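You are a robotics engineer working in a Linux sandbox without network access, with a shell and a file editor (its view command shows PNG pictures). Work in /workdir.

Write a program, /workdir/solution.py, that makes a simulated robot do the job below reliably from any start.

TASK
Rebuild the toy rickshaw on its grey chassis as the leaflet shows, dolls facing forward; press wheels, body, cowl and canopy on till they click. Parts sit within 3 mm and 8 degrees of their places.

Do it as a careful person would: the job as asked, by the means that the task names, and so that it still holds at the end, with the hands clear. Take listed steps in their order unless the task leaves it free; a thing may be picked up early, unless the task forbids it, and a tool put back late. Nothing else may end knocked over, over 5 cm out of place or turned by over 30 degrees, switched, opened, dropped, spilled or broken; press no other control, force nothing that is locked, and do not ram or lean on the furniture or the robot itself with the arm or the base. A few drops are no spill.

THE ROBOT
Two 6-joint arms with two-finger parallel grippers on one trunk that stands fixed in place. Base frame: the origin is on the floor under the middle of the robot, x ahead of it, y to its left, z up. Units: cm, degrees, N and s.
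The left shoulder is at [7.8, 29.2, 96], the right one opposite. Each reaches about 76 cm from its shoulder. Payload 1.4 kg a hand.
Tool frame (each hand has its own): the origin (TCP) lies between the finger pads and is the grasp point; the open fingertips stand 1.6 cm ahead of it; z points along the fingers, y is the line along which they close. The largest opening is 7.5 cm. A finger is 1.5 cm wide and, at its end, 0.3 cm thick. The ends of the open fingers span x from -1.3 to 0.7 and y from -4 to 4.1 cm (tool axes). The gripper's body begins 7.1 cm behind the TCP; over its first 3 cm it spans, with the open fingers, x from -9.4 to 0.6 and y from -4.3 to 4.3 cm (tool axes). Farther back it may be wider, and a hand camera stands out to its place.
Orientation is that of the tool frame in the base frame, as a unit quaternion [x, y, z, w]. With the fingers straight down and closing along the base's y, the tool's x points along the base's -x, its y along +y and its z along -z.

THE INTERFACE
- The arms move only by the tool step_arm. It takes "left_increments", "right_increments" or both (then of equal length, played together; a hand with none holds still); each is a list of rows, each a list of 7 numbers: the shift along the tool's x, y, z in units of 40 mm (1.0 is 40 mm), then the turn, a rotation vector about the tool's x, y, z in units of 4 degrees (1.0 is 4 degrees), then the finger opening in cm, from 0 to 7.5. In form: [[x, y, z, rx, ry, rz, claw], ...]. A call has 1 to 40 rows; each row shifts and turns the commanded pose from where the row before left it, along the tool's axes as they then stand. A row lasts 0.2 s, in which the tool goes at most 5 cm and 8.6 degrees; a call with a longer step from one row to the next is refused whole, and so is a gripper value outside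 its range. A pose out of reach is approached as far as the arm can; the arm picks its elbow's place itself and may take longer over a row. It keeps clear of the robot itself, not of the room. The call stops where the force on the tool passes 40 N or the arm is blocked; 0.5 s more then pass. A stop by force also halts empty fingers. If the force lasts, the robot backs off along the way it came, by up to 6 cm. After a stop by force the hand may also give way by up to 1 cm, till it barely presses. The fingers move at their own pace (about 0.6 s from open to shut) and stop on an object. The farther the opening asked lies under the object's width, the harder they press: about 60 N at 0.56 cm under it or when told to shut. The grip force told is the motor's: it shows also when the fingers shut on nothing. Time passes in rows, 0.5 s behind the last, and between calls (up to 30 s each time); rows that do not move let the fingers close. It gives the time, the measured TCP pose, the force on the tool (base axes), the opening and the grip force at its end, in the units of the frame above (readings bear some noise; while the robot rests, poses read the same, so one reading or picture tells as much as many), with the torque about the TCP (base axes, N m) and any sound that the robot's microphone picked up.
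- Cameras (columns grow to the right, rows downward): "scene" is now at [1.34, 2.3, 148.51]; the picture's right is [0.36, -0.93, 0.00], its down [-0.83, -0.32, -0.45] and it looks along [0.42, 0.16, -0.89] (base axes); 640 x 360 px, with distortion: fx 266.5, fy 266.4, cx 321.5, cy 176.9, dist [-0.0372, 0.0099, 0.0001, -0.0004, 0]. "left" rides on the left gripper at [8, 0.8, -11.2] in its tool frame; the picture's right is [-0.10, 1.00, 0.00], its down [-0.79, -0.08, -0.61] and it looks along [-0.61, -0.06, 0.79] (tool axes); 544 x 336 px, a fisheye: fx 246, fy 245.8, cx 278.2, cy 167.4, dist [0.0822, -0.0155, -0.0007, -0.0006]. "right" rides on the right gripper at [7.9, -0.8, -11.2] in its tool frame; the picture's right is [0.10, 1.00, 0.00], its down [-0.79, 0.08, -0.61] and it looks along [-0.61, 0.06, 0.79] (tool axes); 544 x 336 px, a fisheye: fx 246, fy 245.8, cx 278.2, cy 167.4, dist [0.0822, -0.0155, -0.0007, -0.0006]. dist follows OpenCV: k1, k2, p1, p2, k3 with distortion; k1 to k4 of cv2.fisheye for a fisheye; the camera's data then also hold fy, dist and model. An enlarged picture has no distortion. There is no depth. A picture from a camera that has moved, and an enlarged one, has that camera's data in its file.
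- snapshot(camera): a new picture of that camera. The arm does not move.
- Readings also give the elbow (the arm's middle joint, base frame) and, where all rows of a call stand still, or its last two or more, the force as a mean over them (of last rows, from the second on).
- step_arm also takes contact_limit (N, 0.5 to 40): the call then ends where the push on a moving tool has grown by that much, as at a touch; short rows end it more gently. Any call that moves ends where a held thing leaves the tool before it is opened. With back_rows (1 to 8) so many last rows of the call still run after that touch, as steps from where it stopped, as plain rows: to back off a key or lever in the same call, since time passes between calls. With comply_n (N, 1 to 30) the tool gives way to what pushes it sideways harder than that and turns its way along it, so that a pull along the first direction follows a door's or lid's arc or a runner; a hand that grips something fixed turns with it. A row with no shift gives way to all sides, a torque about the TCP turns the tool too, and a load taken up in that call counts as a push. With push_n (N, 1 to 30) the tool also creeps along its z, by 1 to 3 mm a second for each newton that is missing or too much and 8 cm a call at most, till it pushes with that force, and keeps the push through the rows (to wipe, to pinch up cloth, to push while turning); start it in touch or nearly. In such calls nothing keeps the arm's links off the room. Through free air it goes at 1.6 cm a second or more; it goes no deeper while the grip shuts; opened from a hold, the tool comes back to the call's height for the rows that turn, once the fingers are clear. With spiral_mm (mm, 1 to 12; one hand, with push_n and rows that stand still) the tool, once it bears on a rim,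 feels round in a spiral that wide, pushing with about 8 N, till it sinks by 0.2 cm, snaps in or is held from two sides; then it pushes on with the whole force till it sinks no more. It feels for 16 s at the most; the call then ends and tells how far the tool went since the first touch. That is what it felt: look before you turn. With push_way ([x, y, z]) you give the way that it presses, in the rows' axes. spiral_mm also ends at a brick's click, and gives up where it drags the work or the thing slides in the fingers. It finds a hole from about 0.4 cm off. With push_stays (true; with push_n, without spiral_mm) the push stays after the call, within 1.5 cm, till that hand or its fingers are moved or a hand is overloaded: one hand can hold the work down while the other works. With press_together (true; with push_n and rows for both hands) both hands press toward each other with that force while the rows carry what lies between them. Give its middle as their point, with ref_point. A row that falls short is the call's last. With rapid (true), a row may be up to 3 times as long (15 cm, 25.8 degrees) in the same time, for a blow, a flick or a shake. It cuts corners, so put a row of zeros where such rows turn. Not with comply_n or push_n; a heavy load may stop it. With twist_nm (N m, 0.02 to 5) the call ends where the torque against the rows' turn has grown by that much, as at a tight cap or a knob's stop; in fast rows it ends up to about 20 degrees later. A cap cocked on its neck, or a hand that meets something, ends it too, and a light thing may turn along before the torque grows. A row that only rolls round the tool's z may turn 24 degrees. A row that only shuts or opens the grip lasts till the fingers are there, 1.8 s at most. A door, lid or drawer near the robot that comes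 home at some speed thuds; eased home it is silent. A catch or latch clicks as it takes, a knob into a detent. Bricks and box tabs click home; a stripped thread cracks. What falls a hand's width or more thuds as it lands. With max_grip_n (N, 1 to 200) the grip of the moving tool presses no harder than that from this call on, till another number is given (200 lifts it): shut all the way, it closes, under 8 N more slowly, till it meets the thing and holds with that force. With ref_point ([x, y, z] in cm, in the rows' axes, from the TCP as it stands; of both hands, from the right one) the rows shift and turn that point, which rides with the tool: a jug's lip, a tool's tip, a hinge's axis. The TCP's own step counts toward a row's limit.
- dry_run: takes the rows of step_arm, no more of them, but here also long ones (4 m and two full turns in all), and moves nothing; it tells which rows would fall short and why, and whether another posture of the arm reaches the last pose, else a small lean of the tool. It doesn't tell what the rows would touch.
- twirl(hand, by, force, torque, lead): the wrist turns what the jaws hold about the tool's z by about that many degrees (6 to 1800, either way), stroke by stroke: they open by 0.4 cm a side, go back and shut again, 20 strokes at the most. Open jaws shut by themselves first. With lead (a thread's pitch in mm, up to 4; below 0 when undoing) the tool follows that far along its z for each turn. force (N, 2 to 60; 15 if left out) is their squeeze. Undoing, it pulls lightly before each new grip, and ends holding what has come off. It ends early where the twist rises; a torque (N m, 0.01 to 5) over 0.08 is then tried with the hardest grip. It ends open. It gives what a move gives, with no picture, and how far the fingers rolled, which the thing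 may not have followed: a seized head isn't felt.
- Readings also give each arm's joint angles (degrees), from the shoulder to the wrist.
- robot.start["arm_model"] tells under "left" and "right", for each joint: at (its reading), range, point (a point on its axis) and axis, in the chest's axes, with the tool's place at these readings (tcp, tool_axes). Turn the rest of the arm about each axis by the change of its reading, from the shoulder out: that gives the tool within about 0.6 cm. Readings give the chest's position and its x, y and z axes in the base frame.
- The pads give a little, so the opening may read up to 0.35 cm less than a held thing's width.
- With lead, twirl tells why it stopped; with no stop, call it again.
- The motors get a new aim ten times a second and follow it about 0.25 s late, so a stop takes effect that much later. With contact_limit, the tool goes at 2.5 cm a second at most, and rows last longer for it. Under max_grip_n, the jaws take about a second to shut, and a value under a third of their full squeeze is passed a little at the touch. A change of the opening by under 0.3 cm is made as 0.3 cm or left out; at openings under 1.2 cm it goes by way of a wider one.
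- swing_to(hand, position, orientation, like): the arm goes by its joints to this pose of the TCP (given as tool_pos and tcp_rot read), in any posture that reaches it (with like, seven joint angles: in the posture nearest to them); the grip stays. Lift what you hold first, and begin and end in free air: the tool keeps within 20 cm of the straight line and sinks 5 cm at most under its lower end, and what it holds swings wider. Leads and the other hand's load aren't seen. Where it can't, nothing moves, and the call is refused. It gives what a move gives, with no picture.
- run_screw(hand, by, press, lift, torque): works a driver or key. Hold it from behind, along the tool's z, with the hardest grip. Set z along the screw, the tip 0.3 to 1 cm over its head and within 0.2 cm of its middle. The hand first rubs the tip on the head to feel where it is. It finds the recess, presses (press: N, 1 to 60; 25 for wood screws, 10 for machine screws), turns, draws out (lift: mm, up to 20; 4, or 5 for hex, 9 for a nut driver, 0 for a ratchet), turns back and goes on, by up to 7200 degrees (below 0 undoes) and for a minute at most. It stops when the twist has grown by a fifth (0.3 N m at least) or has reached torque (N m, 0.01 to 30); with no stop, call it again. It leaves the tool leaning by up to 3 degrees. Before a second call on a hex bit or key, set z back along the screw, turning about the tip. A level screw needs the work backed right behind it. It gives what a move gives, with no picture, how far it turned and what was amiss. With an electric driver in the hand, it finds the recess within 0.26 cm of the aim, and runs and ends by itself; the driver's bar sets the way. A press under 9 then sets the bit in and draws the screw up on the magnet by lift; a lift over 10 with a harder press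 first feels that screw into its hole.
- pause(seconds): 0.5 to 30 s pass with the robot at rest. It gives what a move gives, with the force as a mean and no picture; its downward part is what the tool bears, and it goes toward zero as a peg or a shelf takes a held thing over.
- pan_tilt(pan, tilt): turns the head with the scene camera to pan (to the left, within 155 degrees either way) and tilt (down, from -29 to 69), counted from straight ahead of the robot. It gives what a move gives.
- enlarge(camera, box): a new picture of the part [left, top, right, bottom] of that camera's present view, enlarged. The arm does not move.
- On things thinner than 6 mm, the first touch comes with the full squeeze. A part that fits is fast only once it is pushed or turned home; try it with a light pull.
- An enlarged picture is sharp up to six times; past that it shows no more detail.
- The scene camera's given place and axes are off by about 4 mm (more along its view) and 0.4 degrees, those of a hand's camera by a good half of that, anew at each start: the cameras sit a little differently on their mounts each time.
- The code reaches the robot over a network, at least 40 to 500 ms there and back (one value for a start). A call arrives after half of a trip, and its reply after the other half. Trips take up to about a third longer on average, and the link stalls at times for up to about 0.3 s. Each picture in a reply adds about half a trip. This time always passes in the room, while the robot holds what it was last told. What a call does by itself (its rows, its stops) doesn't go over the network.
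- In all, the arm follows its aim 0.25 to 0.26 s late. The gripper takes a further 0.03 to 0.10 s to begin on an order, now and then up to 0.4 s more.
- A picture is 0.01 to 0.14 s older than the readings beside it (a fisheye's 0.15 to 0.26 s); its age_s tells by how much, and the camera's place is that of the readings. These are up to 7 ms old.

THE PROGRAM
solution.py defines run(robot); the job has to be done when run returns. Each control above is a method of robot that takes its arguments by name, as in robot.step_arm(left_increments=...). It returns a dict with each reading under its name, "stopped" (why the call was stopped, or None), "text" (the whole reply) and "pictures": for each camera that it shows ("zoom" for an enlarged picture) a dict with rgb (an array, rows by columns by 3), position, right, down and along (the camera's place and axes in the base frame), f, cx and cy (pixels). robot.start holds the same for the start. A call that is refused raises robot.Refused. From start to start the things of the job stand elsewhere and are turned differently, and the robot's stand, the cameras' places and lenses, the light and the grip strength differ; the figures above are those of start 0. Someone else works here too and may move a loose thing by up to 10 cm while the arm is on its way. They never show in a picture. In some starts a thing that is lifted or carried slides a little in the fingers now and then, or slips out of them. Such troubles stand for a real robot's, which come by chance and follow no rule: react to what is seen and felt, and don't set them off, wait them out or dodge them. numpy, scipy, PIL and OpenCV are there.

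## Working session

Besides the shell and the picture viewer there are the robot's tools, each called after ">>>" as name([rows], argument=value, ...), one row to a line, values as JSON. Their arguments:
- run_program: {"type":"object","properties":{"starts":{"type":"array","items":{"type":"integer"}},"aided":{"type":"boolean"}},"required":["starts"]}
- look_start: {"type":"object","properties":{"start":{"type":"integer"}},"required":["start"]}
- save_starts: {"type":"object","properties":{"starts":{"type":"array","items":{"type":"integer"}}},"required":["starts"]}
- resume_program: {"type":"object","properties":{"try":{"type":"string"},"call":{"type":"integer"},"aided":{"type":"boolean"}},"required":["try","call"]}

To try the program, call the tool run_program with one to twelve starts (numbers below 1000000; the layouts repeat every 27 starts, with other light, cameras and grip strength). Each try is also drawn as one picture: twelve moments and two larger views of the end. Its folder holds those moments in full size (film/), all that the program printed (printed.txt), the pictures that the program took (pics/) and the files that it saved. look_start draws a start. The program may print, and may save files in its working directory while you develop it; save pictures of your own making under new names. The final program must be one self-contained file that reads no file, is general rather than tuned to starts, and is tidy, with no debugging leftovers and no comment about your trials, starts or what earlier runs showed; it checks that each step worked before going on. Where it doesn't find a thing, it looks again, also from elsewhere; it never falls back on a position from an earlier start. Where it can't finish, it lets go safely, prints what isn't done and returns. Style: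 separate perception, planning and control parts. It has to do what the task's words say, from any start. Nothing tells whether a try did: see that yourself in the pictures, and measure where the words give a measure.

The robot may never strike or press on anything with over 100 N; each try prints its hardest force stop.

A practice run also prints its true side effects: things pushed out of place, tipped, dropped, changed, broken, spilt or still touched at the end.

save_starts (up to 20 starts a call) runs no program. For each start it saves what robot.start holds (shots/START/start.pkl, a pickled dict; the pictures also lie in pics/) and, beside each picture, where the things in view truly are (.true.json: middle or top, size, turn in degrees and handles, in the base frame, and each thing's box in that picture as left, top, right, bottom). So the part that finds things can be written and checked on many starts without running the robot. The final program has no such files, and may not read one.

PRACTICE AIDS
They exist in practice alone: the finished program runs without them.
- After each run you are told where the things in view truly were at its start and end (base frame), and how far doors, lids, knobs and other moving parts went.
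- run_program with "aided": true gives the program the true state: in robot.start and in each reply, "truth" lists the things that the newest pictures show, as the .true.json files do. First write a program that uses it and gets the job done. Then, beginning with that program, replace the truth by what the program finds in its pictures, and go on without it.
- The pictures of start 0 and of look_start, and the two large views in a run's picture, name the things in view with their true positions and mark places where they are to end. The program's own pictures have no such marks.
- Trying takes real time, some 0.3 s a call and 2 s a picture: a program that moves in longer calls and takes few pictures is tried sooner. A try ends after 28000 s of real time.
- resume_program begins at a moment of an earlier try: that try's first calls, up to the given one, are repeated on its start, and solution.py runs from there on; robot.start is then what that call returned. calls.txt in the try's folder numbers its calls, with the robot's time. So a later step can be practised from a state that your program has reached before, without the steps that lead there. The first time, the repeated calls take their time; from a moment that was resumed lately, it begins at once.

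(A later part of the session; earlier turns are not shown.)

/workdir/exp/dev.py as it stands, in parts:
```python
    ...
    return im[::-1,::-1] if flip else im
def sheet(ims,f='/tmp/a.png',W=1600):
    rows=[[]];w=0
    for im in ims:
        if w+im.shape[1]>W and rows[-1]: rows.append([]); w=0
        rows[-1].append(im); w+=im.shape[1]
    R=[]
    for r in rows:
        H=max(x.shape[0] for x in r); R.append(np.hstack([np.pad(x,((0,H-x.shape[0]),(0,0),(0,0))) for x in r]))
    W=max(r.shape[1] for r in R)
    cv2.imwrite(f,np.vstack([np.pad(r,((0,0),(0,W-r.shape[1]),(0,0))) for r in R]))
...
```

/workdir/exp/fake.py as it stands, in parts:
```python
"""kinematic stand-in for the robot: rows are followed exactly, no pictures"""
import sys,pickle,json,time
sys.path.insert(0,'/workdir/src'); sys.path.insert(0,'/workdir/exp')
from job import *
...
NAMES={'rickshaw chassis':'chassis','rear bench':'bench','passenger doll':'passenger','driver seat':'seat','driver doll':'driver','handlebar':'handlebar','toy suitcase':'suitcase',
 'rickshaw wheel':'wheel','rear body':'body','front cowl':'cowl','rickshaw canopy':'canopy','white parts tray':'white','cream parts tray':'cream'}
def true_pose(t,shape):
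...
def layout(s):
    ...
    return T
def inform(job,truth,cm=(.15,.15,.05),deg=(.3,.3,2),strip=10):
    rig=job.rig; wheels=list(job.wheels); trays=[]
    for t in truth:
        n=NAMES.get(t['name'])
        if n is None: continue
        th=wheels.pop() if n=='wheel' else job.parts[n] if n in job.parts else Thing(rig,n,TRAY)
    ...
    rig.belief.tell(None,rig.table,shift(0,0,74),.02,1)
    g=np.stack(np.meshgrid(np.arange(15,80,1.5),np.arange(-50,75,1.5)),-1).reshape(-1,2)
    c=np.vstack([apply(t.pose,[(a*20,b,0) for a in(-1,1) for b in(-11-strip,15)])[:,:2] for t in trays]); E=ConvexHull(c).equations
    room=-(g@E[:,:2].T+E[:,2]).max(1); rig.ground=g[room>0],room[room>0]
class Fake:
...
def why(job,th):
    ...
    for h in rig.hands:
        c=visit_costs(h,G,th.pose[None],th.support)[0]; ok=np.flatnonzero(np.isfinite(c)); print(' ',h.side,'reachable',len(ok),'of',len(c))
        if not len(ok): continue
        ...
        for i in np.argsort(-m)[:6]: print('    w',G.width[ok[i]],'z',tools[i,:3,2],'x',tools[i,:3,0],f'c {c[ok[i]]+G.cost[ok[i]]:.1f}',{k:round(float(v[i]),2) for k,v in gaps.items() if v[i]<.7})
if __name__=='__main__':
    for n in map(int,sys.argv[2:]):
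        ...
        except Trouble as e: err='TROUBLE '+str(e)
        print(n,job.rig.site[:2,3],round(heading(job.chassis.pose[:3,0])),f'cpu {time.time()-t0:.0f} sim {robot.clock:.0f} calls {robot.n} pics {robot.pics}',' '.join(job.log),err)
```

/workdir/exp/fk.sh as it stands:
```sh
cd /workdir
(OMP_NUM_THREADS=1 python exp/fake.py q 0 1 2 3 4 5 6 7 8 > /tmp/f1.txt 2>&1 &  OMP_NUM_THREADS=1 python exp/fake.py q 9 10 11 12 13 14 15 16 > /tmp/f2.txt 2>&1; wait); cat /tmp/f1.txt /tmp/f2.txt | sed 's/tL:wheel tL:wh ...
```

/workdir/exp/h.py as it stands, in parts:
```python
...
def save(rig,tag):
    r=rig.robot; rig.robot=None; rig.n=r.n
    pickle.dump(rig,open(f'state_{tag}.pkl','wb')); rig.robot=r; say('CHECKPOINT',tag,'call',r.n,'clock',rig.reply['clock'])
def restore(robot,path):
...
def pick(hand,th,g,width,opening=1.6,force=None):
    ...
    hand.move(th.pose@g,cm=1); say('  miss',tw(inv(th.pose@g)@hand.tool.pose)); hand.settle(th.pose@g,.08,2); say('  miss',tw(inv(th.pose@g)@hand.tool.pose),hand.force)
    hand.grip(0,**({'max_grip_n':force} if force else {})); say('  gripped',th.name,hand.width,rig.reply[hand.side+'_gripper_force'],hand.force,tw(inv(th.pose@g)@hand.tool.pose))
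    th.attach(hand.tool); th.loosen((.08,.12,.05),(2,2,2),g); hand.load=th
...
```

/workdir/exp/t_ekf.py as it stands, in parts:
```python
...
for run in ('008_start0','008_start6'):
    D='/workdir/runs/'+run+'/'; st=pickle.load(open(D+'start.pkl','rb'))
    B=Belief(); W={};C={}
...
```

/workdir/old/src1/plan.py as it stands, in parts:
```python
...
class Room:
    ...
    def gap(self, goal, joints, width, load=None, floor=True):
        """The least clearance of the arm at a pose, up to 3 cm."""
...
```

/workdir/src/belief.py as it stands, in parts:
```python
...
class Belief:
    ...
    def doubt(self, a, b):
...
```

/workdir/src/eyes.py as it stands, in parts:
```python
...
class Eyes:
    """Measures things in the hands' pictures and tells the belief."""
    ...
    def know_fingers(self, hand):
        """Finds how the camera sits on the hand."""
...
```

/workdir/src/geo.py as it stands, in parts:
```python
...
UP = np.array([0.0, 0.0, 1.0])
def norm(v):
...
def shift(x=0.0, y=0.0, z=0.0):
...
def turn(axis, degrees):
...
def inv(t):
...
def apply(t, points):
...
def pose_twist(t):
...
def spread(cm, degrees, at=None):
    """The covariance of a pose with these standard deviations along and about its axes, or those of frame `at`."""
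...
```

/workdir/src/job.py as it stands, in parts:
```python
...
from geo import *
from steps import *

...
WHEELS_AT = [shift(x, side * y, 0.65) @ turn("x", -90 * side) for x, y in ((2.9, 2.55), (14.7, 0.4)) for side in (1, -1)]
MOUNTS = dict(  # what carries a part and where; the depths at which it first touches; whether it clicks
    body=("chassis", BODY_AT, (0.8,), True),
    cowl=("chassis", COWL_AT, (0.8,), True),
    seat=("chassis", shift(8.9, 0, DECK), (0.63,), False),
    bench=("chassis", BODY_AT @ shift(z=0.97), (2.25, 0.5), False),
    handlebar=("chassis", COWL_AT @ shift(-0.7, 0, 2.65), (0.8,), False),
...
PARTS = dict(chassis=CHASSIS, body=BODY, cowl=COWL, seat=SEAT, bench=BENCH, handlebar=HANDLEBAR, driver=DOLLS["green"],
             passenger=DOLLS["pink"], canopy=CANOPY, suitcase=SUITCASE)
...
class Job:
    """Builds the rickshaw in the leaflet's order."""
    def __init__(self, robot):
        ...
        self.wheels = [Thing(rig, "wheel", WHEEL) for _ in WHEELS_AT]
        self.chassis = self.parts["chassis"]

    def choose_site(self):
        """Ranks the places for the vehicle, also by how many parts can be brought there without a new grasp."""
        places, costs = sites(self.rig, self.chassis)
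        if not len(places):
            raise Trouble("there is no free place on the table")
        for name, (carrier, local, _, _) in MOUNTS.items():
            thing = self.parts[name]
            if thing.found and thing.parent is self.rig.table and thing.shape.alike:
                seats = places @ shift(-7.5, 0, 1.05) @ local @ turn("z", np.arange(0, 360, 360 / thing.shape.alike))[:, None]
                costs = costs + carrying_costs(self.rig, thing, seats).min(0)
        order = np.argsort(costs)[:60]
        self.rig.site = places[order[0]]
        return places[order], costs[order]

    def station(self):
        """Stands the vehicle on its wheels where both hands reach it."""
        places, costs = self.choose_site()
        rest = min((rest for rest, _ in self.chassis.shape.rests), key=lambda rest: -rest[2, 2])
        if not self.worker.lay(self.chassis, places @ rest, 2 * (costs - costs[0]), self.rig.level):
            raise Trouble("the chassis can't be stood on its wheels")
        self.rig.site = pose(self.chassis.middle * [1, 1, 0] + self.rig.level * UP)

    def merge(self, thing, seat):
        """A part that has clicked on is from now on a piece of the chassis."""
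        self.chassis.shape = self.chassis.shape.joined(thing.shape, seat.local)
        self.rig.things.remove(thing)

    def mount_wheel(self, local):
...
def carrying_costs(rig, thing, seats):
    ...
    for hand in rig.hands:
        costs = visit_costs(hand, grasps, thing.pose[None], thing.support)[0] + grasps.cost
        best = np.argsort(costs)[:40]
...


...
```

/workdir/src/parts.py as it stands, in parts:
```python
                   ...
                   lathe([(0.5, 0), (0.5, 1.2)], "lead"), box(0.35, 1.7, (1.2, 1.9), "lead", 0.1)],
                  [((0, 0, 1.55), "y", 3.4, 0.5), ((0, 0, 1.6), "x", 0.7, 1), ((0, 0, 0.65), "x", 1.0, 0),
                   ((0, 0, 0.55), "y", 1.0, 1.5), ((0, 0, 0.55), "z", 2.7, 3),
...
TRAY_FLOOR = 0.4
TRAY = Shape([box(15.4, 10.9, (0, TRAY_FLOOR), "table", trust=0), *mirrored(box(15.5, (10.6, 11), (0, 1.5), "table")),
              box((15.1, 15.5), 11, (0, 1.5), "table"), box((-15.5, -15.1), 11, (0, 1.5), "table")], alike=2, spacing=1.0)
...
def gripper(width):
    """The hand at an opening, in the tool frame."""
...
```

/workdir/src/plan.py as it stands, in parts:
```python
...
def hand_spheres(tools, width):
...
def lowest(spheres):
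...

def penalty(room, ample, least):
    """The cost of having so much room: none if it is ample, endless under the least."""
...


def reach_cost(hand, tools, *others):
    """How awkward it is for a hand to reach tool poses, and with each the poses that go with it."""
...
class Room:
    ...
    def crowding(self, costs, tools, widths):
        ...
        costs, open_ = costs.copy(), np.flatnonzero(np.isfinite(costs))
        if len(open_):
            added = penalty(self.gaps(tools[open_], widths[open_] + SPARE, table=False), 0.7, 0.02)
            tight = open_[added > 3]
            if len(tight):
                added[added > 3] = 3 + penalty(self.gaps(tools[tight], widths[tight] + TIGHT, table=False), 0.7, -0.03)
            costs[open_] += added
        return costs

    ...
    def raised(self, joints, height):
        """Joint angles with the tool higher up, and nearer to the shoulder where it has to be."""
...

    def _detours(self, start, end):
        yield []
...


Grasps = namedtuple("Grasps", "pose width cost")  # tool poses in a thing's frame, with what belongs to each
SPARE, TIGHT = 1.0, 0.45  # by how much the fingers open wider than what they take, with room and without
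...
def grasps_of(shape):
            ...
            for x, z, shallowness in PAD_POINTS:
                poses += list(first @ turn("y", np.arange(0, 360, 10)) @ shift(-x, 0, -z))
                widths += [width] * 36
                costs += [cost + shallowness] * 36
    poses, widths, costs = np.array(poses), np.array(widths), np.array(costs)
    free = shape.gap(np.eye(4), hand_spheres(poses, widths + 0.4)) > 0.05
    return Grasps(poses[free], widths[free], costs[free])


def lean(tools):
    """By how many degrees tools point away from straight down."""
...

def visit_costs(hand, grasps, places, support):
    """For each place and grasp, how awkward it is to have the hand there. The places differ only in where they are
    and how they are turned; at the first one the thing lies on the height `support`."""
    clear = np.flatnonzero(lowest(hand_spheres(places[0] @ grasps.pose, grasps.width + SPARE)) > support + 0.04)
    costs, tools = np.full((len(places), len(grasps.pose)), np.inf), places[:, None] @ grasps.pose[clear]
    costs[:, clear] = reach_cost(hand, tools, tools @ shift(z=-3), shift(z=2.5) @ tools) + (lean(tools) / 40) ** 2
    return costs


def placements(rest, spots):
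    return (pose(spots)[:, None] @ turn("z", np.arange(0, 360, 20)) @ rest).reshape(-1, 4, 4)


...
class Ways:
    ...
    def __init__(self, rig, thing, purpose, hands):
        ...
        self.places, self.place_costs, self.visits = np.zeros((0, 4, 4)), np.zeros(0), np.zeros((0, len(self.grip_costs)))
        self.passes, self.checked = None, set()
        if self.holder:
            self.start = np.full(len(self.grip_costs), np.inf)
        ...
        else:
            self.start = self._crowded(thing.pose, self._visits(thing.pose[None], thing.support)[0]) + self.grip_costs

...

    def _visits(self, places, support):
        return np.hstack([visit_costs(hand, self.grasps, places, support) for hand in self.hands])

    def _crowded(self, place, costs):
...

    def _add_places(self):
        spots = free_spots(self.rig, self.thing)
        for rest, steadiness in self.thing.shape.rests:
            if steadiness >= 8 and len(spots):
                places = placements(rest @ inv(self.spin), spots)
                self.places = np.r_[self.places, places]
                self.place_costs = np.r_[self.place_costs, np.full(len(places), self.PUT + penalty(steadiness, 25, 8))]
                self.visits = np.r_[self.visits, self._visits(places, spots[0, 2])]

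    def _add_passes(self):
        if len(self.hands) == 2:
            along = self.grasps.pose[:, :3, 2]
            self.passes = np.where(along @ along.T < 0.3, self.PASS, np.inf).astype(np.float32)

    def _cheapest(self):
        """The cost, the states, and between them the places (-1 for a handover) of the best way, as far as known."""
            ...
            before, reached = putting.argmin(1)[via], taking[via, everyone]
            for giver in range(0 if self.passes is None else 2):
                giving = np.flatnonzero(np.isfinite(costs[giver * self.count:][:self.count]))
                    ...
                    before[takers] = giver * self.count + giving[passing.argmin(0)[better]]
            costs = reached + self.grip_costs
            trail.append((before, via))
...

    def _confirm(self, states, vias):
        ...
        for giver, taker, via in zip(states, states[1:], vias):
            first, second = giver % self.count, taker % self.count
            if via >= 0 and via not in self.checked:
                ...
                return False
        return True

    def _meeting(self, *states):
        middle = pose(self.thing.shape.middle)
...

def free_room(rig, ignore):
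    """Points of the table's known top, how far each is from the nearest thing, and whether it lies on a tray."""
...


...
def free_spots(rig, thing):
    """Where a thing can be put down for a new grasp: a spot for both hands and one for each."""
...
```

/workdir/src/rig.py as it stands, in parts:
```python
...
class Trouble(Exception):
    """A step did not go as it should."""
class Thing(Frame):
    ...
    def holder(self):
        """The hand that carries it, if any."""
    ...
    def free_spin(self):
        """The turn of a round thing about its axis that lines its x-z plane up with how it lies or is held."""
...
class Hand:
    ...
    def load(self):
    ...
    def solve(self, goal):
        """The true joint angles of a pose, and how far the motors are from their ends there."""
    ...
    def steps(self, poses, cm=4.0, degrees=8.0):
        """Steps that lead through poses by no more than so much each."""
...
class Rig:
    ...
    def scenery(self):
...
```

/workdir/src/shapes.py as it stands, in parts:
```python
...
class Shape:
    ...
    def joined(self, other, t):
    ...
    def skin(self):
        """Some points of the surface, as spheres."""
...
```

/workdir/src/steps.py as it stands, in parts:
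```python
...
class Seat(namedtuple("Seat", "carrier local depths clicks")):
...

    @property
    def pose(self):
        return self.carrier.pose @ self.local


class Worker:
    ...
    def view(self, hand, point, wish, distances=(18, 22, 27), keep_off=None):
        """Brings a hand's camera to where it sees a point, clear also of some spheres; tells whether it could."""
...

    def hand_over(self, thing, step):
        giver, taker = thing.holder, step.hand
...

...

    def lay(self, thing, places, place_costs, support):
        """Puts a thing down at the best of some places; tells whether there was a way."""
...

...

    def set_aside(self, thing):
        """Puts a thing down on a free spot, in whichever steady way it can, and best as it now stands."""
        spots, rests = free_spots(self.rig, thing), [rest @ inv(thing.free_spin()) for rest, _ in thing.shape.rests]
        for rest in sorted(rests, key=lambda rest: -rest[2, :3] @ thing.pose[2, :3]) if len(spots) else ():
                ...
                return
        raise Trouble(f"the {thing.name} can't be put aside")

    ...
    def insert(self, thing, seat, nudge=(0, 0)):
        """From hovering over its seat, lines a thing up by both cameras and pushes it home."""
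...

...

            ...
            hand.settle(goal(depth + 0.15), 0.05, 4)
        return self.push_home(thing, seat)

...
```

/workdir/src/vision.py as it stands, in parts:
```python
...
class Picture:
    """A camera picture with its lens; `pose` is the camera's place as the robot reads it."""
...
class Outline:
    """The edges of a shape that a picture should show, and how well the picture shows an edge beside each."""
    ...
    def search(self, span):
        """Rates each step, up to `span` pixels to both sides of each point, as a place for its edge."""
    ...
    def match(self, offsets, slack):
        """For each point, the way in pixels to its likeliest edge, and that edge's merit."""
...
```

```bash
cd /workdir; python - <<'E'
p='src/plan.py'; s=open(p).read()
s=s.replace('''np.arange(0, 360, 10)) @ shift(-x, 0, -z))
                widths += [width] * 36
                costs += [cost + shallowness] * 36
''','''np.arange(0, 360, 9)) @ shift(-x, 0, -z))
                widths += [width] * 40
                costs += [cost + shallowness] * 40
''')
s=s.replace('''    free = shape.gap(np.eye(4), hand_spheres(poses, widths + 0.4)) > 0.05
''','''    free = in_batches(lambda tools, width: shape.gap(np.eye(4), hand_spheres(tools, width + 0.4)), poses, widths) > 0.05
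''')
s=s.replace('''def penalty(room''','''def in_batches(function, tools, widths):
    widths = np.broadcast_to(widths, len(tools))
    return np.concatenate([[], *(function(tools[i:i + 100], widths[i:i + 100]) for i in range(0, len(tools), 100))])


def penalty(room''')
s=s.replace('''        if len(open_):
            added = penalty(self.gaps(tools[open_], widths[open_] + SPARE, table=False), 0.7, 0.02)
            tight = open_[added > 3]
            if len(tight):
                added[added > 3] = 3 + penalty(self.gaps(tools[tight], widths[tight] + TIGHT, table=False), 0.7, -0.03)
            costs[open_] += added
''','''        gaps = functools.partial(self.gaps, table=False)
        added = penalty(in_batches(gaps, tools[open_], widths[open_] + SPARE), 0.7, 0.02)
        tight = open_[added > 3]
        added[added > 3] = 3 + penalty(in_batches(gaps, tools[tight], widths[tight] + TIGHT), 0.7, -0.03)
        costs[open_] += added
''')
s=s.replace('''    clear = np.flatnonzero(lowest(hand_spheres(places[0] @ grasps.pose, grasps.width + SPARE)) > support + 0.04)
    costs, tools = np.full((len(places), len(grasps.pose)), np.inf), places[:, None] @ grasps.pose[clear]
    costs[:, clear] = reach_cost(hand, tools, tools @ shift(z=-3), shift(z=2.5) @ tools) + (lean(tools) / 40) ** 2
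    return costs


def placements(rest, spots):
    return (pose(spots)[:, None] @ turn("z", np.arange(0, 360, 20)) @ rest).reshape(-1, 4, 4)
''','''    clear = np.flatnonzero(lowest(hand_spheres(places[0] @ grasps.pose, grasps.width + SPARE)) > support + 0.04)
    costs = np.full((len(places), len(grasps.pose)), np.inf)
    for row, place in zip(costs, places):
        tools = place @ grasps.pose[clear]
        row[clear] = reach_cost(hand, tools, tools @ shift(z=-3), shift(z=2.5) @ tools) + (lean(tools) / 40) ** 2
    return costs
''')
s=s.replace('''def visit_costs(hand, grasps, places, support):
    """For each place and grasp, how awkward it is to have the hand there. The places differ only in where they are
    and how they are turned; at the first one the thing lies on the height `support`."""
    clear = np.flatnonzero(lowest(hand_spheres(places[0] @ grasps.pose, grasps.width + SPARE)) > support + 0.04)
''','''def visit_costs(hand, shape, grasps, places):
    """For each place and grasp, how awkward it is to have the hand there. At all places the shape lies alike."""
    support = apply(places[0], shape.corners)[:, 2].min()
    clear = np.flatnonzero(lowest(hand_spheres(places[0] @ grasps.pose, grasps.width + SPARE)) > support + 0.04)
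''')
s=s.replace("self._visits(thing.pose[None], thing.support)","self._visits(thing.pose[None])")
s=s.replace('''    def _visits(self, places, support):
        return np.hstack([visit_costs(hand, self.grasps, places, support) for hand in self.hands])''','''    def _visits(self, places):
        return np.hstack([visit_costs(hand, self.thing.shape, self.grasps, places) for hand in self.hands])''')
a=s.index("    def _add_places(self):"); b=s.index("    def _cheapest(self):")
s=s[:a]+'''    def _add_places(self):
        for rest, steadiness in self.thing.shape.rests:
            places, costs = free_places(self.rig, self.thing, rest @ inv(self.spin)) if steadiness >= 8 else ([], [])
            if len(places):
                self.places, self.visits = np.r_[self.places, places], np.r_[self.visits, self._visits(places)]
                self.place_costs = np.r_[self.place_costs, costs + self.PUT + penalty(steadiness, 18, 8) / 2]

    def _add_passes(self):
        if len(self.hands) == 2:
            firm = np.flatnonzero(self.grasps.cost < 3.5)
            self.handy = np.union1d(np.random.default_rng(0).permutation(firm)[:500], [self.count - 1])
            along = self.grasps.pose[self.handy, :3, 2]
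            self.passes = np.where(along @ along.T < 0.3, self.PASS, np.inf)

'''+s[b:]
a=s.index("            for giver in range(0 if self.passes"); b=s.index("            costs = reached + self.grip_costs")
s=s[:a]+'''            for giver in range(2 if len(self.handy) else 0):
                givers, takers = self.handy + giver * self.count, self.handy + (1 - giver) * self.count
                passing = self.passes + costs[givers, None]
                better = passing.min(0) < reached[takers]
                takers = takers[better]
                reached[takers], before[takers], via[takers] = passing.min(0)[better], givers[passing.argmin(0)[better]], -1
'''+s[b:]
s=s.replace("        self.passes, self.checked = None, set()\n","        self.handy, self.passes, self.checked = [], None, set()\n")
a=s.index("            first, second = giver % self.count"); b=s.index("        return True\n\n    def _meeting")
s=s[:a]+'''            if via >= 0:
                if via not in self.checked:
                    self.checked.add(via)
                    self.visits[via] = self._crowded(self.places[via], self.visits[via])
                    return False
                continue
            pair = np.searchsorted(self.handy, [giver % self.count, taker % self.count])
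            for grasp in pair:
                if (grasp,) not in self.checked:
                    self.checked.add((grasp,))
                    open_ = np.flatnonzero(np.isfinite(self.passes[grasp]))
                    poses, widths, _ = (column[self.handy] for column in self.grasps)
                    gaps = gripper(round(widths[grasp] + 0.4, 1)).gap(poses[grasp], hand_spheres(poses[open_], widths[open_] + 0.5))
                    self.passes[grasp, open_] = self.passes[open_, grasp] = self.PASS + 2 * penalty(gaps, 0.9, 0.15)
                    return False
            if self._meeting(giver, taker) is None:
                self.passes[tuple(pair)] = np.inf
                return False
'''+s[b:]
a=s.index("def free_room(rig"); 
s=s[:a]+'''GROUND = np.stack(np.meshgrid(np.arange(14.0, 100), np.arange(-65.0, 95), indexing="ij"), -1)


def on_ground(chart, points):
    """Looks points up in a chart that has a value for each point of the ground."""
    cells = np.clip(np.rint(points[..., :2] - GROUND[0, 0]).astype(int), 0, np.array(chart.shape) - 1)
    return chart[cells[..., 0], cells[..., 1]]


def free_room(rig, ignore):
    """Charts of how far the table's edge or the nearest thing is, and of where a tray is."""
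    points, room, on_tray = np.dstack([GROUND, np.full(rig.ground.shape, rig.level)]), rig.ground, np.zeros(rig.ground.shape, bool)
    for thing in rig.things:
        if thing.found and not thing.holder and thing not in ignore:
            if thing.shape.reach < 15:
                gaps = cKDTree(apply(thing.pose, thing.shape.skin[:, :3])[:, :2]).query(GROUND)[0] - 0.5
            else:
                beyond = np.abs(apply(inv(thing.pose), points)[..., :2]) - thing.shape.high[:2]
                gaps = norm(np.maximum(beyond, 0))
                if thing.shape is TRAY:
                    on_tray |= gaps == 0
                    gaps = np.maximum(gaps, -beyond.max(-1) - 0.8)
            room = np.minimum(room, gaps)
    return room, on_tray


def distances_out(rig, points):
    """How far points lie from each arm's base, along the table."""
    return np.array([norm((points - hand.chain.base)[..., :2]) for hand in rig.hands])


def free_frames(rig, thing, size, trays):
    """Level frames on the table or a tray, by spot and heading, and the room about a footprint of this half size."""
    room, on_tray = free_room(rig, thing.members)
    spots = GROUND[(room > size.min() + 1) & (trays | ~on_tray)]
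    spots = np.column_stack([spots, rig.level + TRAY_FLOOR * on_ground(on_tray, spots)])
    spots = spots[distances_out(rig, spots).min(0) < 56]
    frames = pose(spots)[:, None] @ turn("z", np.arange(0, 360, 20))
    footprint = np.stack(np.meshgrid(*(np.linspace(-s, s, int(s / 1.3) + 2) for s in size), 0), -1).reshape(-1, 3)
    return frames, on_ground(room, apply(frames, footprint)).min(-1)


def free_places(rig, thing, rest):
    """Where a thing can be laid in a rest, and the costs: for each heading, a place for both hands and one for each."""
    frames, room = free_frames(rig, thing, np.abs(apply(rest, thing.shape.corners)[:, :2]).max(0), True)
    stretch = np.maximum(np.abs(distances_out(rig, frames[..., :3, 3]) - 40) - 4, 0) / 3
    costs = penalty(room, 5, 1.2) + norm((frames - rig.site)[..., :3, 3]) / 30
    best = np.zeros(costs.shape, bool)
    for each in (*stretch, stretch.max(0)) if len(frames) else ():
        best[(costs + each).argmin(0), np.arange(costs.shape[1])] = True
    best &= np.isfinite(costs)
    return frames[best] @ rest, costs[best]


def sites(rig, chassis):
    """Level poses on the bare table for the middle of the vehicle, some for each heading, and their costs."""
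    frames, room = free_frames(rig, chassis, np.array([8.2, 3.7]), False)
    distances = distances_out(rig, frames[..., :3, 3])
    costs = 2 * penalty(room, 7, 1.5) + (np.maximum(distances - 46, 0) + np.maximum(34 - distances, 0)).sum(0) / 2
    best = np.isfinite(costs) & (np.argsort(np.argsort(costs, 0), 0) < 8)
    return frames[best], costs[best]
'''
a=s.index("    def _detours(self"); b=s.index("Grasps = namedtuple")
s=s[:a]+'''    def drawn_back(self, joints, distance):
        found, leeway = self.hand.solve(self.hand.chain.pose(joints) @ shift(z=-distance))
        return found if leeway > 1 else joints

    def _detours(self, start, end):
        yield []
        for way in (3, 7, 14):
            for aside in (self.raised, self.drawn_back):
                first, last = aside(start, way), aside(end, way)
                yield from ([first], [last], [first, last])
        random = np.random.default_rng(0)
        for _ in range(80):
            first, last = (random.choice([self.raised, self.drawn_back])(q, random.uniform(2, 14)) for q in (start, end))
            middle = first + (last - first) * random.uniform(0, 1, 6) + random.normal(0, 1, 6) * [15, 0, 0, 0, 10, 20]
            middle = self.raised(middle + [0, -random.uniform(0, 30), 0, 0, 0, 0], random.uniform(0, 8))
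            if self.hand.chain.leeway(middle) > 2:
                yield [first, middle, last]


'''+s[b:]
open(p,'w').write(s)

p='src/steps.py'; s=open(p).read()
s=s.replace("def lay(self, thing, places, place_costs, support):","def lay(self, thing, places, place_costs):")
s=s.replace("visit_costs(hand, grasps, places, support)","visit_costs(hand, thing.shape, grasps, places)")
a=s.index("        spots, rests = free_spots("); b=s.index('        raise Trouble(f"the {thing.name} can\'t be put aside")')
s=s[:a]+'''        rests = [rest @ inv(thing.free_spin()) for rest, steadiness in thing.shape.rests if steadiness >= 8]
        for rest in sorted(rests, key=lambda rest: -rest[2, :3] @ thing.pose[2, :3]):
            places, costs = free_places(self.rig, thing, rest)
            if len(places) and self.lay(thing, places, costs + 6 * (norm(apply(places, thing.shape.middle) - thing.middle) < 12)):
                return
'''+s[b:]
open(p,'w').write(s)
p='src/job.py'; s=open(p).read()
s=s.replace("2 * (costs - costs[0]), self.rig.level)","2 * (costs - costs[0]))")
s=s.replace("visit_costs(hand, grasps, thing.pose[None], thing.support)","visit_costs(hand, thing.shape, grasps, thing.pose[None])")
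open(p,'w').write(s)
p='src/rig.py'; s=open(p).read()
s=s.replace('''    @property
    def support(self):
        return apply(self.pose, self.shape.corners)[:, 2].min()

''','')
open(p,'w').write(s)
p='src/parts.py'; s=open(p).read()
s=s.replace('[((0, 0, 1.55), "y", 3.4, 0.5), ','[*(((x, 0, 1.55), "y", 3.4, 0.5 + 5 * abs(x)) for x in (-0.17, 0, 0.17)), ')
open(p,'w').write(s)
p='exp/fake.py'; s=open(p).read()
s=s.replace("    g=np.stack(np.meshgrid(np.arange(15,80,1.5),np.arange(-50,75,1.5)),-1).reshape(-1,2)\n","    g=GROUND\n")
s=s.replace("room=-(g@E[:,:2].T+E[:,2]).max(1); rig.ground=g[room>0],room[room>0]","rig.ground=np.minimum(-(g@E[:,:2].T+E[:,2]).max(-1),g[...,0]-16)").replace("strip=10","strip=12")
s=s.replace("visit_costs(h,G,th.pose[None],th.support)","visit_costs(h,th.shape,G,th.pose[None])")
s=s.replace("f'cpu {time.time()-t0:.0f} sim","f'mem {__import__(\"resource\").getrusage(0).ru_maxrss//1000} cpu {time.time()-t0:.0f} sim").replace("' '.join(job.log),err)","' '.join(job.log),err,flush=True)")
open(p,'w').write(s)
E
time bash exp/fk.sh
```

```text
0 [27.  3.] -100 mem 256 cpu 34 sim 422 calls 268 pics 152 tR:ch tL:wheel tL:wheel pR:ch tR:ch tL:wheel tL:wheel pR:ch tL:body tR:cowl tR:seat tL:bench tR:hb pR:hb tL:hb tR:drv pR:drv tL:drv tL:pas tR:can tR:su 
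1 [38.  3.] -80 mem 256 cpu 29 sim 417 calls 267 pics 152 tR:ch tL:wheel tL:wheel pR:ch tR:ch tL:wheel tL:wheel pR:ch tL:body tR:cowl tR:seat tL:bench tR:hb pR:hb tR:hb tR:drv tL:pas pL:pas tL:pas tR:can tR:su 
2 [31.  9.] 80 mem 256 cpu 30 sim 431 calls 266 pics 152 tL:ch pL:ch tR:ch tL:wheel tL:wheel pR:ch tR:ch tL:wheel tL:wheel pR:ch tL:body tL:cowl tL:seat pL:seat tL:seat tL:bench tR:hb tR:drv tL:pas tR:can tR:su 
3 [45. 11.] -100 mem 260 cpu 30 sim 437 calls 284 pics 157 tR:ch tL:wheel tL:wheel pR:ch tR:ch tL:wheel tL:wheel pR:ch tL:ch pL:ch tL:body tR:cowl tR:seat tL:bench tR:hb tR:drv pR:drv tL:drv tL:pas pL:pas tL:pas tR:can tL:su 
4 [36. 14.] 0 mem 260 cpu 26 sim 443 calls 284 pics 157 tL:ch pL:ch tR:ch tL:wheel tL:wheel pR:ch tR:ch tL:wheel tL:wheel pR:ch tL:ch pL:ch tL:body tL:cowl tL:seat tL:bench tR:hb tR:drv pR:drv tL:drv tL:pas tR:can tL:su 
5 [41. 18.] -80 mem 275 cpu 28 sim 439 calls 283 pics 157 tR:ch tL:wheel tL:wheel pR:ch tR:ch tL:wheel tL:wheel pR:ch tL:ch pL:ch tL:body tR:cowl tL:seat tL:bench tR:hb pR:hb tL:hb tR:drv tL:pas pL:pas tL:pas tL:can tL:su 
6 [34.  7.] -180 mem 275 cpu 26 sim 401 calls 252 pics 147 tR:ch tL:wheel tL:wheel pR:ch tR:ch tL:wheel tL:wheel pR:ch tL:body tR:cowl tR:seat tL:bench tR:hb pR:hb tL:hb tR:drv tL:pas tR:can tR:su 
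7 [38.  8.] -60 mem 285 cpu 28 sim 408 calls 252 pics 147 tR:ch tL:wheel tL:wheel pR:ch tR:ch tL:wheel tL:wheel pR:ch tL:body tR:cowl tR:seat tL:bench tR:hb tR:drv pR:drv tL:drv tL:pas tR:can tR:su 
8 [36. 12.] 60 mem 296 cpu 23 sim 402 calls 250 pics 147 tL:ch pL:ch tR:ch tL:wheel tL:wheel pR:ch tR:ch tL:wheel tL:wheel pR:ch tL:body tL:cowl tL:seat tL:bench tR:hb tR:drv tL:pas tR:can tR:su 
9 [37.  6.] -180 mem 216 cpu 22 sim 392 calls 251 pics 147 tL:ch pL:ch tR:ch tL:wheel tL:wheel pR:ch tR:ch tL:wheel tL:wheel pR:ch tL:body tR:cowl tR:seat tL:bench tR:hb tR:drv tL:pas tR:can tR:su 
10 [37.  5.] -40 mem 250 cpu 24 sim 402 calls 252 pics 147 tL:ch pL:ch tR:ch tL:wheel tL:wheel pR:ch tR:ch tL:wheel tL:wheel pR:ch tL:body tR:cowl tR:seat tL:bench tR:hb tR:drv tL:pas tR:can tR:su 
11 [34.  6.] 180 mem 250 cpu 23 sim 375 calls 235 pics 142 tR:ch tL:wheel tL:wheel pR:ch tR:ch tL:wheel tL:wheel pR:ch tL:body tR:cowl tR:seat tL:bench tR:hb tR:drv tL:pas tR:can tR:su 
12 [38.  8.] -180 mem 255 cpu 23 sim 370 calls 235 pics 137 tL:ch pL:ch tR:ch tL:wheel tL:wheel pR:ch tR:ch tL:wheel tL:wheel pR:ch tL:body tR:cowl tR:seat tL:bench tR:hb tR:drv tL:pas tR:can TROUBLE no grasp of the su will do
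13 [37.  6.] -40 mem 262 cpu 25 sim 404 calls 253 pics 147 tR:ch tL:wheel tL:wheel pR:ch tR:ch tL:wheel tL:wheel pR:ch tL:body tR:cowl tR:seat tL:bench tR:hb tR:drv pR:drv tL:drv tL:pas tR:can tR:su 
14 [40.  1.] -160 mem 274 cpu 33 sim 449 calls 284 pics 157 tR:ch tL:wheel tL:wheel pR:ch tR:ch tL:wheel tL:wheel pR:ch tL:body tR:cowl tR:seat tL:bench tR:can pR:can tR:hb pR:hb tL:hb tR:drv pR:drv tR:drv tL:pas tL:can tR:su 
15 [37.  3.] -100 mem 278 cpu 34 sim 469 calls 301 pics 162 tL:ch pL:ch tR:ch tL:wheel tL:wheel pR:ch tR:ch tL:wheel tL:wheel pR:ch tL:ch pL:ch tL:body tR:cowl tR:seat tL:bench tR:hb tR:drv pR:drv tR:drv tL:pas pL:pas tL:pas tR:can tR:su 
16 [34.  7.] -160 mem 286 cpu 24 sim 400 calls 252 pics 147 tR:ch tL:wheel tL:wheel pR:ch tR:ch tL:wheel tL:wheel pR:ch tL:body tR:cowl tR:seat tL:bench tR:hb pR:hb tL:hb tL:drv tL:pas tR:can tR:su 
real	4m13.355s
user	7m18.906s
sys	0m10.730s
```

```bash
cd /workdir; df -h . | tail -1; du -sh runs; ls runs/012_start6/pics | head -12; ls runs/012_start6/pics | wc -l; cat runs/012_start6/pics/001*json | head -c 900; echo; head -8 runs/012_start6/calls.txt | cut -c1-200; cat runs/012_start6/printed.txt | head -20
```

```text
/dev/vda        252G  2.1G   80G   3% /
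665M	runs
000_left.json
000_left.png
000_right.json
000_right.png
000_scene.json
000_scene.png
001_zoom.json
001_zoom.png
002_zoom.json
002_zoom.png
007_zoom.json
007_zoom.png
74
{"position": [21.51, 16.5, 113.57], "right": [0.099, 0.9951, -0.0034], "down": [0.7875, -0.0762, 0.6116], "along": [0.6084, -0.0632, -0.7912], "f": 500.6, "cx": 274.9, "cy": 282.1, "age_s": 0.238}
1 0.1 s enlarge
2 0.5 s enlarge
3 2.7 s step_arm
4 5.0 s step_arm
5 7.6 s step_arm
6 7.8 s enlarge
7 9.9 s step_arm
8 10.0 s enlarge
```

```bash
cd /workdir; cat > exp/harness.py <<'E'
"""dev only: logging, checkpoints and truth-based stand-ins around the job"""
import sys,pickle,os,time,re,traceback
os.environ['OMP_NUM_THREADS']='1'; os.environ['OPENBLAS_NUM_THREADS']='1'
sys.path.insert(0,'/workdir/src'); sys.path.insert(0,'/workdir/exp')
import job as J, eyes as E, steps as S, rig as R
from job import *
from fake import inform,layout,NAMES,true_pose
np.set_printoptions(precision=2,suppress=True,linewidth=200)
F={}; NOW={}
def say(*a):
    if 'log' not in F: F['log']=open('log.txt','a')
    print(*a,file=F['log'],flush=True)
def tw(t): x=pose_twist(t); return np.r_[x[:3],np.degrees(x[3:])]
def start_no(): return int(re.search(r'start(\d+)',os.getcwd())[1])
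def N(): return NOW['robot'].n
class Counting:
    def __init__(s,robot,n=0): s.r=robot; s.start=robot.start; s.n=n; s.Refused=robot.Refused; s.truth=None; NOW['robot']=s
    def __getattr__(s,k):
        if k.startswith('__'): raise AttributeError(k)
        def f(**a):
            r=getattr(s.r,k)(**a); s.n+=1; s.last=r
            if r.get('pictures'): s.truth=r.get('truth')
            if r.get('stopped'): say('   STOP',s.n,r['stopped'][:150])
            if r.get('heard'): say('   SOUND',s.n,r['heard'])
            return r
        return f
def truth_of(th):
    T=[t for t in NOW['robot'].truth or [] if NAMES.get(t['name'])==th.name]
    return min(T,key=lambda t:norm(t['centre']-th.middle)) if T else None
def name_of(rig,th): return getattr(th,'name',None) or 'tool_'+[h.side for h in rig.hands if h.tool is th][0]
def wrapm(cls,k,before=None,after=None):
    g=getattr(cls,k)
    def f(self,*a,**kw):
        if before: before(self,*a,**kw)
        r=g(self,*a,**kw)
        if after: after(self,r,*a,**kw)
        return r
    setattr(cls,k,f)
def note(rig,hand,things):
    v=inv(hand.camera.pose)
    d=dict(n=N(),side=hand.side,camera=hand.camera.pose,things=[rig.scenery.index(t) for t in things if t in rig.scenery],placed=[(name_of(rig,t),v@t.pose) for t in rig.scenery],widths={h.side:h.width for h in rig.hands},merged=list(NOW['job'].merged),truth=NOW['robot'].truth,guess=NOW.pop('guess',None))
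    with open('views.pkl','ab') as f: pickle.dump(d,f)
def instrument():
    fit0=Eyes.fit
    def fit(self,*a,**k): r=fit0(self,*a,**k); NOW.setdefault('fits',[]).append(r); return r
    Eyes.fit=fit
    take0=Eyes.take_in
    def take_in(self,picture,hand,th,*a,**k):
        NOW['fits']=[]; m=pose(th.shape.middle); before=inv(hand.camera.pose)@th.pose@m
        NOW.setdefault('guess',{})[name_of(self.rig,th)]=(before@inv(m),self.rig.belief.doubt(hand.camera,th))
        r=take0(self,picture,hand,th,*a,**k); fs=NOW['fits']
        say(f'    see {N()} {hand.side[0]} {name_of(self.rig,th)}','' if r else 'MISSED','ag',*[f'{f.agreement:.2f}' for f in fs],f'ext {fs[0].extent:.0f} sur {fs[0].surprise:.1f}' if fs else '',tw(inv(before)@inv(hand.camera.pose)@th.pose@m))
        return r
    Eyes.take_in=take_in
    wrapm(Eyes,'measure',after=lambda s,r,hand,things,*a,**k:note(s.rig,hand,things))
    for k in('take','put','hand_over'):
        wrapm(Worker,k,before=lambda s,th,st,k=k:say(' ',k,N(),th.name,st.hand.side,'w',round(st.width,2),'at',apply(st.grasp,(0,0,1.52)),'z',st.grasp[:3,2],'x',st.grasp[:3,0],'' if st.place is None else st.place[:3,3]))
    wrapm(Hand,'grip',after=lambda h,r,w,**k:say('    grip',N(),h.side,round(w,2),'->',h.width,h.rig.reply[h.side+'_gripper_force'],h.force))
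    wrapm(Worker,'view',after=lambda s,r,h,*a,**k:say('    view',N(),h.side,r,h.camera.pose[:3,3]))
    def pushing(s,th,seat,*a): NOW['push']=(th,seat,th.holder.force); say('    push',N(),th.name,'off',tw(inv(seat.pose)@th.pose))
    wrapm(Worker,'push_home',before=pushing,after=lambda s,r,th,seat,*a:(NOW.pop('push'),say('    pushed',N(),r[0])))
    def drove(rig,r,*a,**k):
        if 'push' in NOW:
            th,seat,f0=NOW['push']
            if th.holder: say('      ',N(),tw(inv(seat.pose)@th.pose),'F',(th.holder.force-f0)@seat.pose[:3,:3])
    wrapm(Rig,'drive',after=drove)
    wrapm(Job,'merge',before=lambda s,th,seat:s.merged.append((th.name,seat.local)))
    def settled(s,th,seat):
        a,b=truth_of(th),truth_of(s.chassis); say('  SEATED',N(),th.name,'seen',tw(inv(seat.pose)@th.pose),'truth',a and (a['centre'],a['yaw'],a['tilt']),b and (b['centre'],b['yaw'],b['tilt']),
          'rel',apply(inv(true_pose(b,CHASSIS)),true_pose(a,th.shape)[:3,3]) if a and b and b['tilt']<3 else '')
    wrapm(Job,'settled',before=settled)
    def attempt(s,label,*a): save(s,label.replace(' ','_'))
    wrapm(Job,'attempt',before=attempt)
    J.print=lambda *a:say('PRINT',N(),*a)
def save(job,tag):
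    r=job.rig.robot; job.rig.robot=None; job.n=r.n; reply=job.rig.reply; job.rig.reply={k:v for k,v in reply.items() if k!='pictures'}
    pickle.dump(job,open(f'state_{r.n}.pkl','wb')); job.rig.robot=r; job.rig.reply=reply; say('CHECKPOINT',tag,'call',r.n,'clock',reply['clock'],'cpu',round(time.process_time()))
def shape_of(name,merged=()):
    sh={**PARTS,'wheel':WHEEL,'white':TRAY,'cream':TRAY,'tray':TRAY,'leaflet':LEAFLET,'block':BLOCK}[name]
    if name=='chassis':
        for n,local in merged: sh=sh.joined(shape_of(n),local)
    return sh
def restore(robot,path):
    job=pickle.load(open(path,'rb')); job.rig.robot=Counting(robot,job.n); NOW['job']=job
    for t in job.rig.things: t.shape=shape_of(t.name,job.merged)
    return job
def cheat():
    def survey(self):
        inform(NOW['job'],layout(start_no()%27))
    def find(self,th):
        rig=self.rig; W=NOW['job'].worker
        for h in sorted(rig.hands,key=lambda h:h.load is not None):
            W.view(h,th.middle*[1,1,0]+rig.level*UP,lambda s:3*(1+s[:,2]),(30,36)); h.picture(); t=truth_of(th)
            if t:
                say('  CHEAT find',t); th.place(rig.table,inv(rig.table.pose)@true_pose(t,PARTS.get(th.name,WHEEL)),spread(.3,4)); th.found=True; return
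        raise Trouble('not found')
    Scout.survey,Scout.find=survey,find
def main(robot,aided=True,state=None):
    import cv2; cv2.setNumThreads(1)
    instrument()
    if aided: cheat()
    if state: job=restore(robot,state)
    else: job=NOW['job']=Job(Counting(robot)); job.merged=[]
    try: job.run()
    except Exception: say(traceback.format_exc()); raise
    say('END',N(),job.rig.reply['clock'],round(time.process_time()))
E
cat > src/scout.py <<'E'
from steps import *


class Scout:
    def __init__(self, rig, eyes, worker):
        self.rig, self.eyes, self.worker = rig, eyes, worker
E
python - <<'E'
p='/workdir/src/job.py'; s=open(p).read()
s=s.replace("from steps import *","from scout import *")
s=s.replace('''        self.chassis = self.parts["chassis"]
''','''        self.chassis = self.parts["chassis"]
        self.scout = Scout(rig, self.eyes, self.worker)
        self.to_do = [("look around", self.look_around), *((f"mount wheel {n + 1}", self.mount_wheel, at) for n, at in enumerate(WHEELS_AT)),
                      ("stand the chassis on its wheels", self.station), *((f"mount the {name}", self.mount, name) for name in MOUNTS)]

    def run(self):
        while self.to_do and self.attempt(*self.to_do[0]):
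            self.to_do.pop(0)
        if self.to_do:
            print("Not done:", ", ".join(label for label, *_ in self.to_do))

    def attempt(self, label, action, *arguments):
        for _ in range(4):
            try:
                for thing in self.rig.things:
                    if not thing.found and self.rig.site is not None:
                        self.scout.find(thing)
                action(*arguments)
                return True
            except Trouble as trouble:
                print(f"Trying to {label}: {trouble}")
        return False

    def look_around(self):
        for hand in self.rig.hands:
            self.eyes.know_fingers(hand)
        self.scout.survey()
        self.choose_site()
''')
open(p,'w').write(s)
E
cat > solution.py <<'E'
import sys
sys.path.insert(0, '/workdir/exp')
import harness


def run(robot):
    harness.main(robot)
E
cat > exp/show.py <<'E'
"""show.py RUN N...  overlays of the belief on the pictures of these calls -> /tmp/a.png"""
import sys,json,glob; sys.path.insert(0,'/workdir/exp')
from harness import *
import cv2
def rundir(r): return glob.glob(f'/workdir/runs/*{r}')[-1] if '_' not in r[:1] else r
def views(run):
    V={}
    with open(run+'/views.pkl','rb') as f:
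        while True:
            try: d=pickle.load(f); V[d['n']]=d
            except EOFError: return V
def picture(run,n,cam='*'):
    f=sorted(glob.glob(f'{run}/pics/{n:03d}_{cam}.png'))[0]; d=json.load(open(f[:-4]+'.json')); d['rgb']=cv2.imread(f)[...,::-1].copy(); return Picture(d)
CACHE={}
def placed(d):
    out=[]
    for n,t in d['placed']:
        key=(n,len(d['merged']) if n=='chassis' else 0)
        if n.startswith('tool'): sh=gripper(round(d['widths'][n[5:]],2))
        else: sh=CACHE[key]=CACHE.get(key) or shape_of(n,d['merged'])
        out.append((sh,t))
    return out
def overlay(p,P,idx,k=1,gain=.7):
    im=cv2.resize((255*(p.rgb[...,::-1]/255.)**gain).astype(np.uint8),None,fx=k,fy=k,interpolation=cv2.INTER_CUBIC)
    for i in idx:
        o=Outline(p,*P[i],[x for j,x in enumerate(P) if j!=i],500)
        if not len(o): continue
        o.search(3); gap,m=o.match(np.zeros(len(o)),1.5)
        for u,g,mm,dd in zip(o.pixel,gap,m,o.distinct):
            c=(0,255,0) if (abs(g)<1.5 and mm>0.05) else ((0,0,255) if dd else (255,160,0))
            cv2.circle(im,(int(((u[0]+.5)*k-.5)*16),int(((u[1]+.5)*k-.5)*16)),13,c,-1,cv2.LINE_AA,4)
    return im[::-1,::-1].copy()
def sheet(ims,cols=3,f='/tmp/a.png'):
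    H=max(i.shape[0] for i in ims); W=max(i.shape[1] for i in ims); ims=[np.pad(i,((0,H-i.shape[0]),(0,W-i.shape[1]),(0,0))) for i in ims]
    cols=min(cols,len(ims)); ims+=[ims[0]*0]*(-len(ims)%cols)
    cv2.imwrite(f,np.vstack([np.hstack(ims[i:i+cols]) for i in range(0,len(ims),cols)]))
if __name__=='__main__':
    ims=[]; k=float(os.environ.get('K',1))
    for a in sys.argv[1:]:
        if '_' in a: run='/workdir/runs/'+a.replace('_','_start'); V=views(run); continue
        raw=a.endswith('r'); n=int(a.rstrip('r')); p=picture(run,n)
        im=overlay(p,placed(V[n]),V[n]['things'],k) if n in V and not raw else overlay(p,[],[],k)
        cv2.putText(im,a,(4,16),0,.6,(0,255,255),2); ims.append(im)
    sheet(ims,int(os.environ.get('C',3)))
E
python - <<'E'
p='/workdir/exp/fake.py'; s=open(p).read()
s=s.replace("    for t in truth:\n        if 'leaflet'","    for t in truth:\n        if 'leaflet'")
open(p,'w').write(s)
E
python -c "import sys; sys.path.insert(0,'exp'); import harness"
```

```text
(no output)
```

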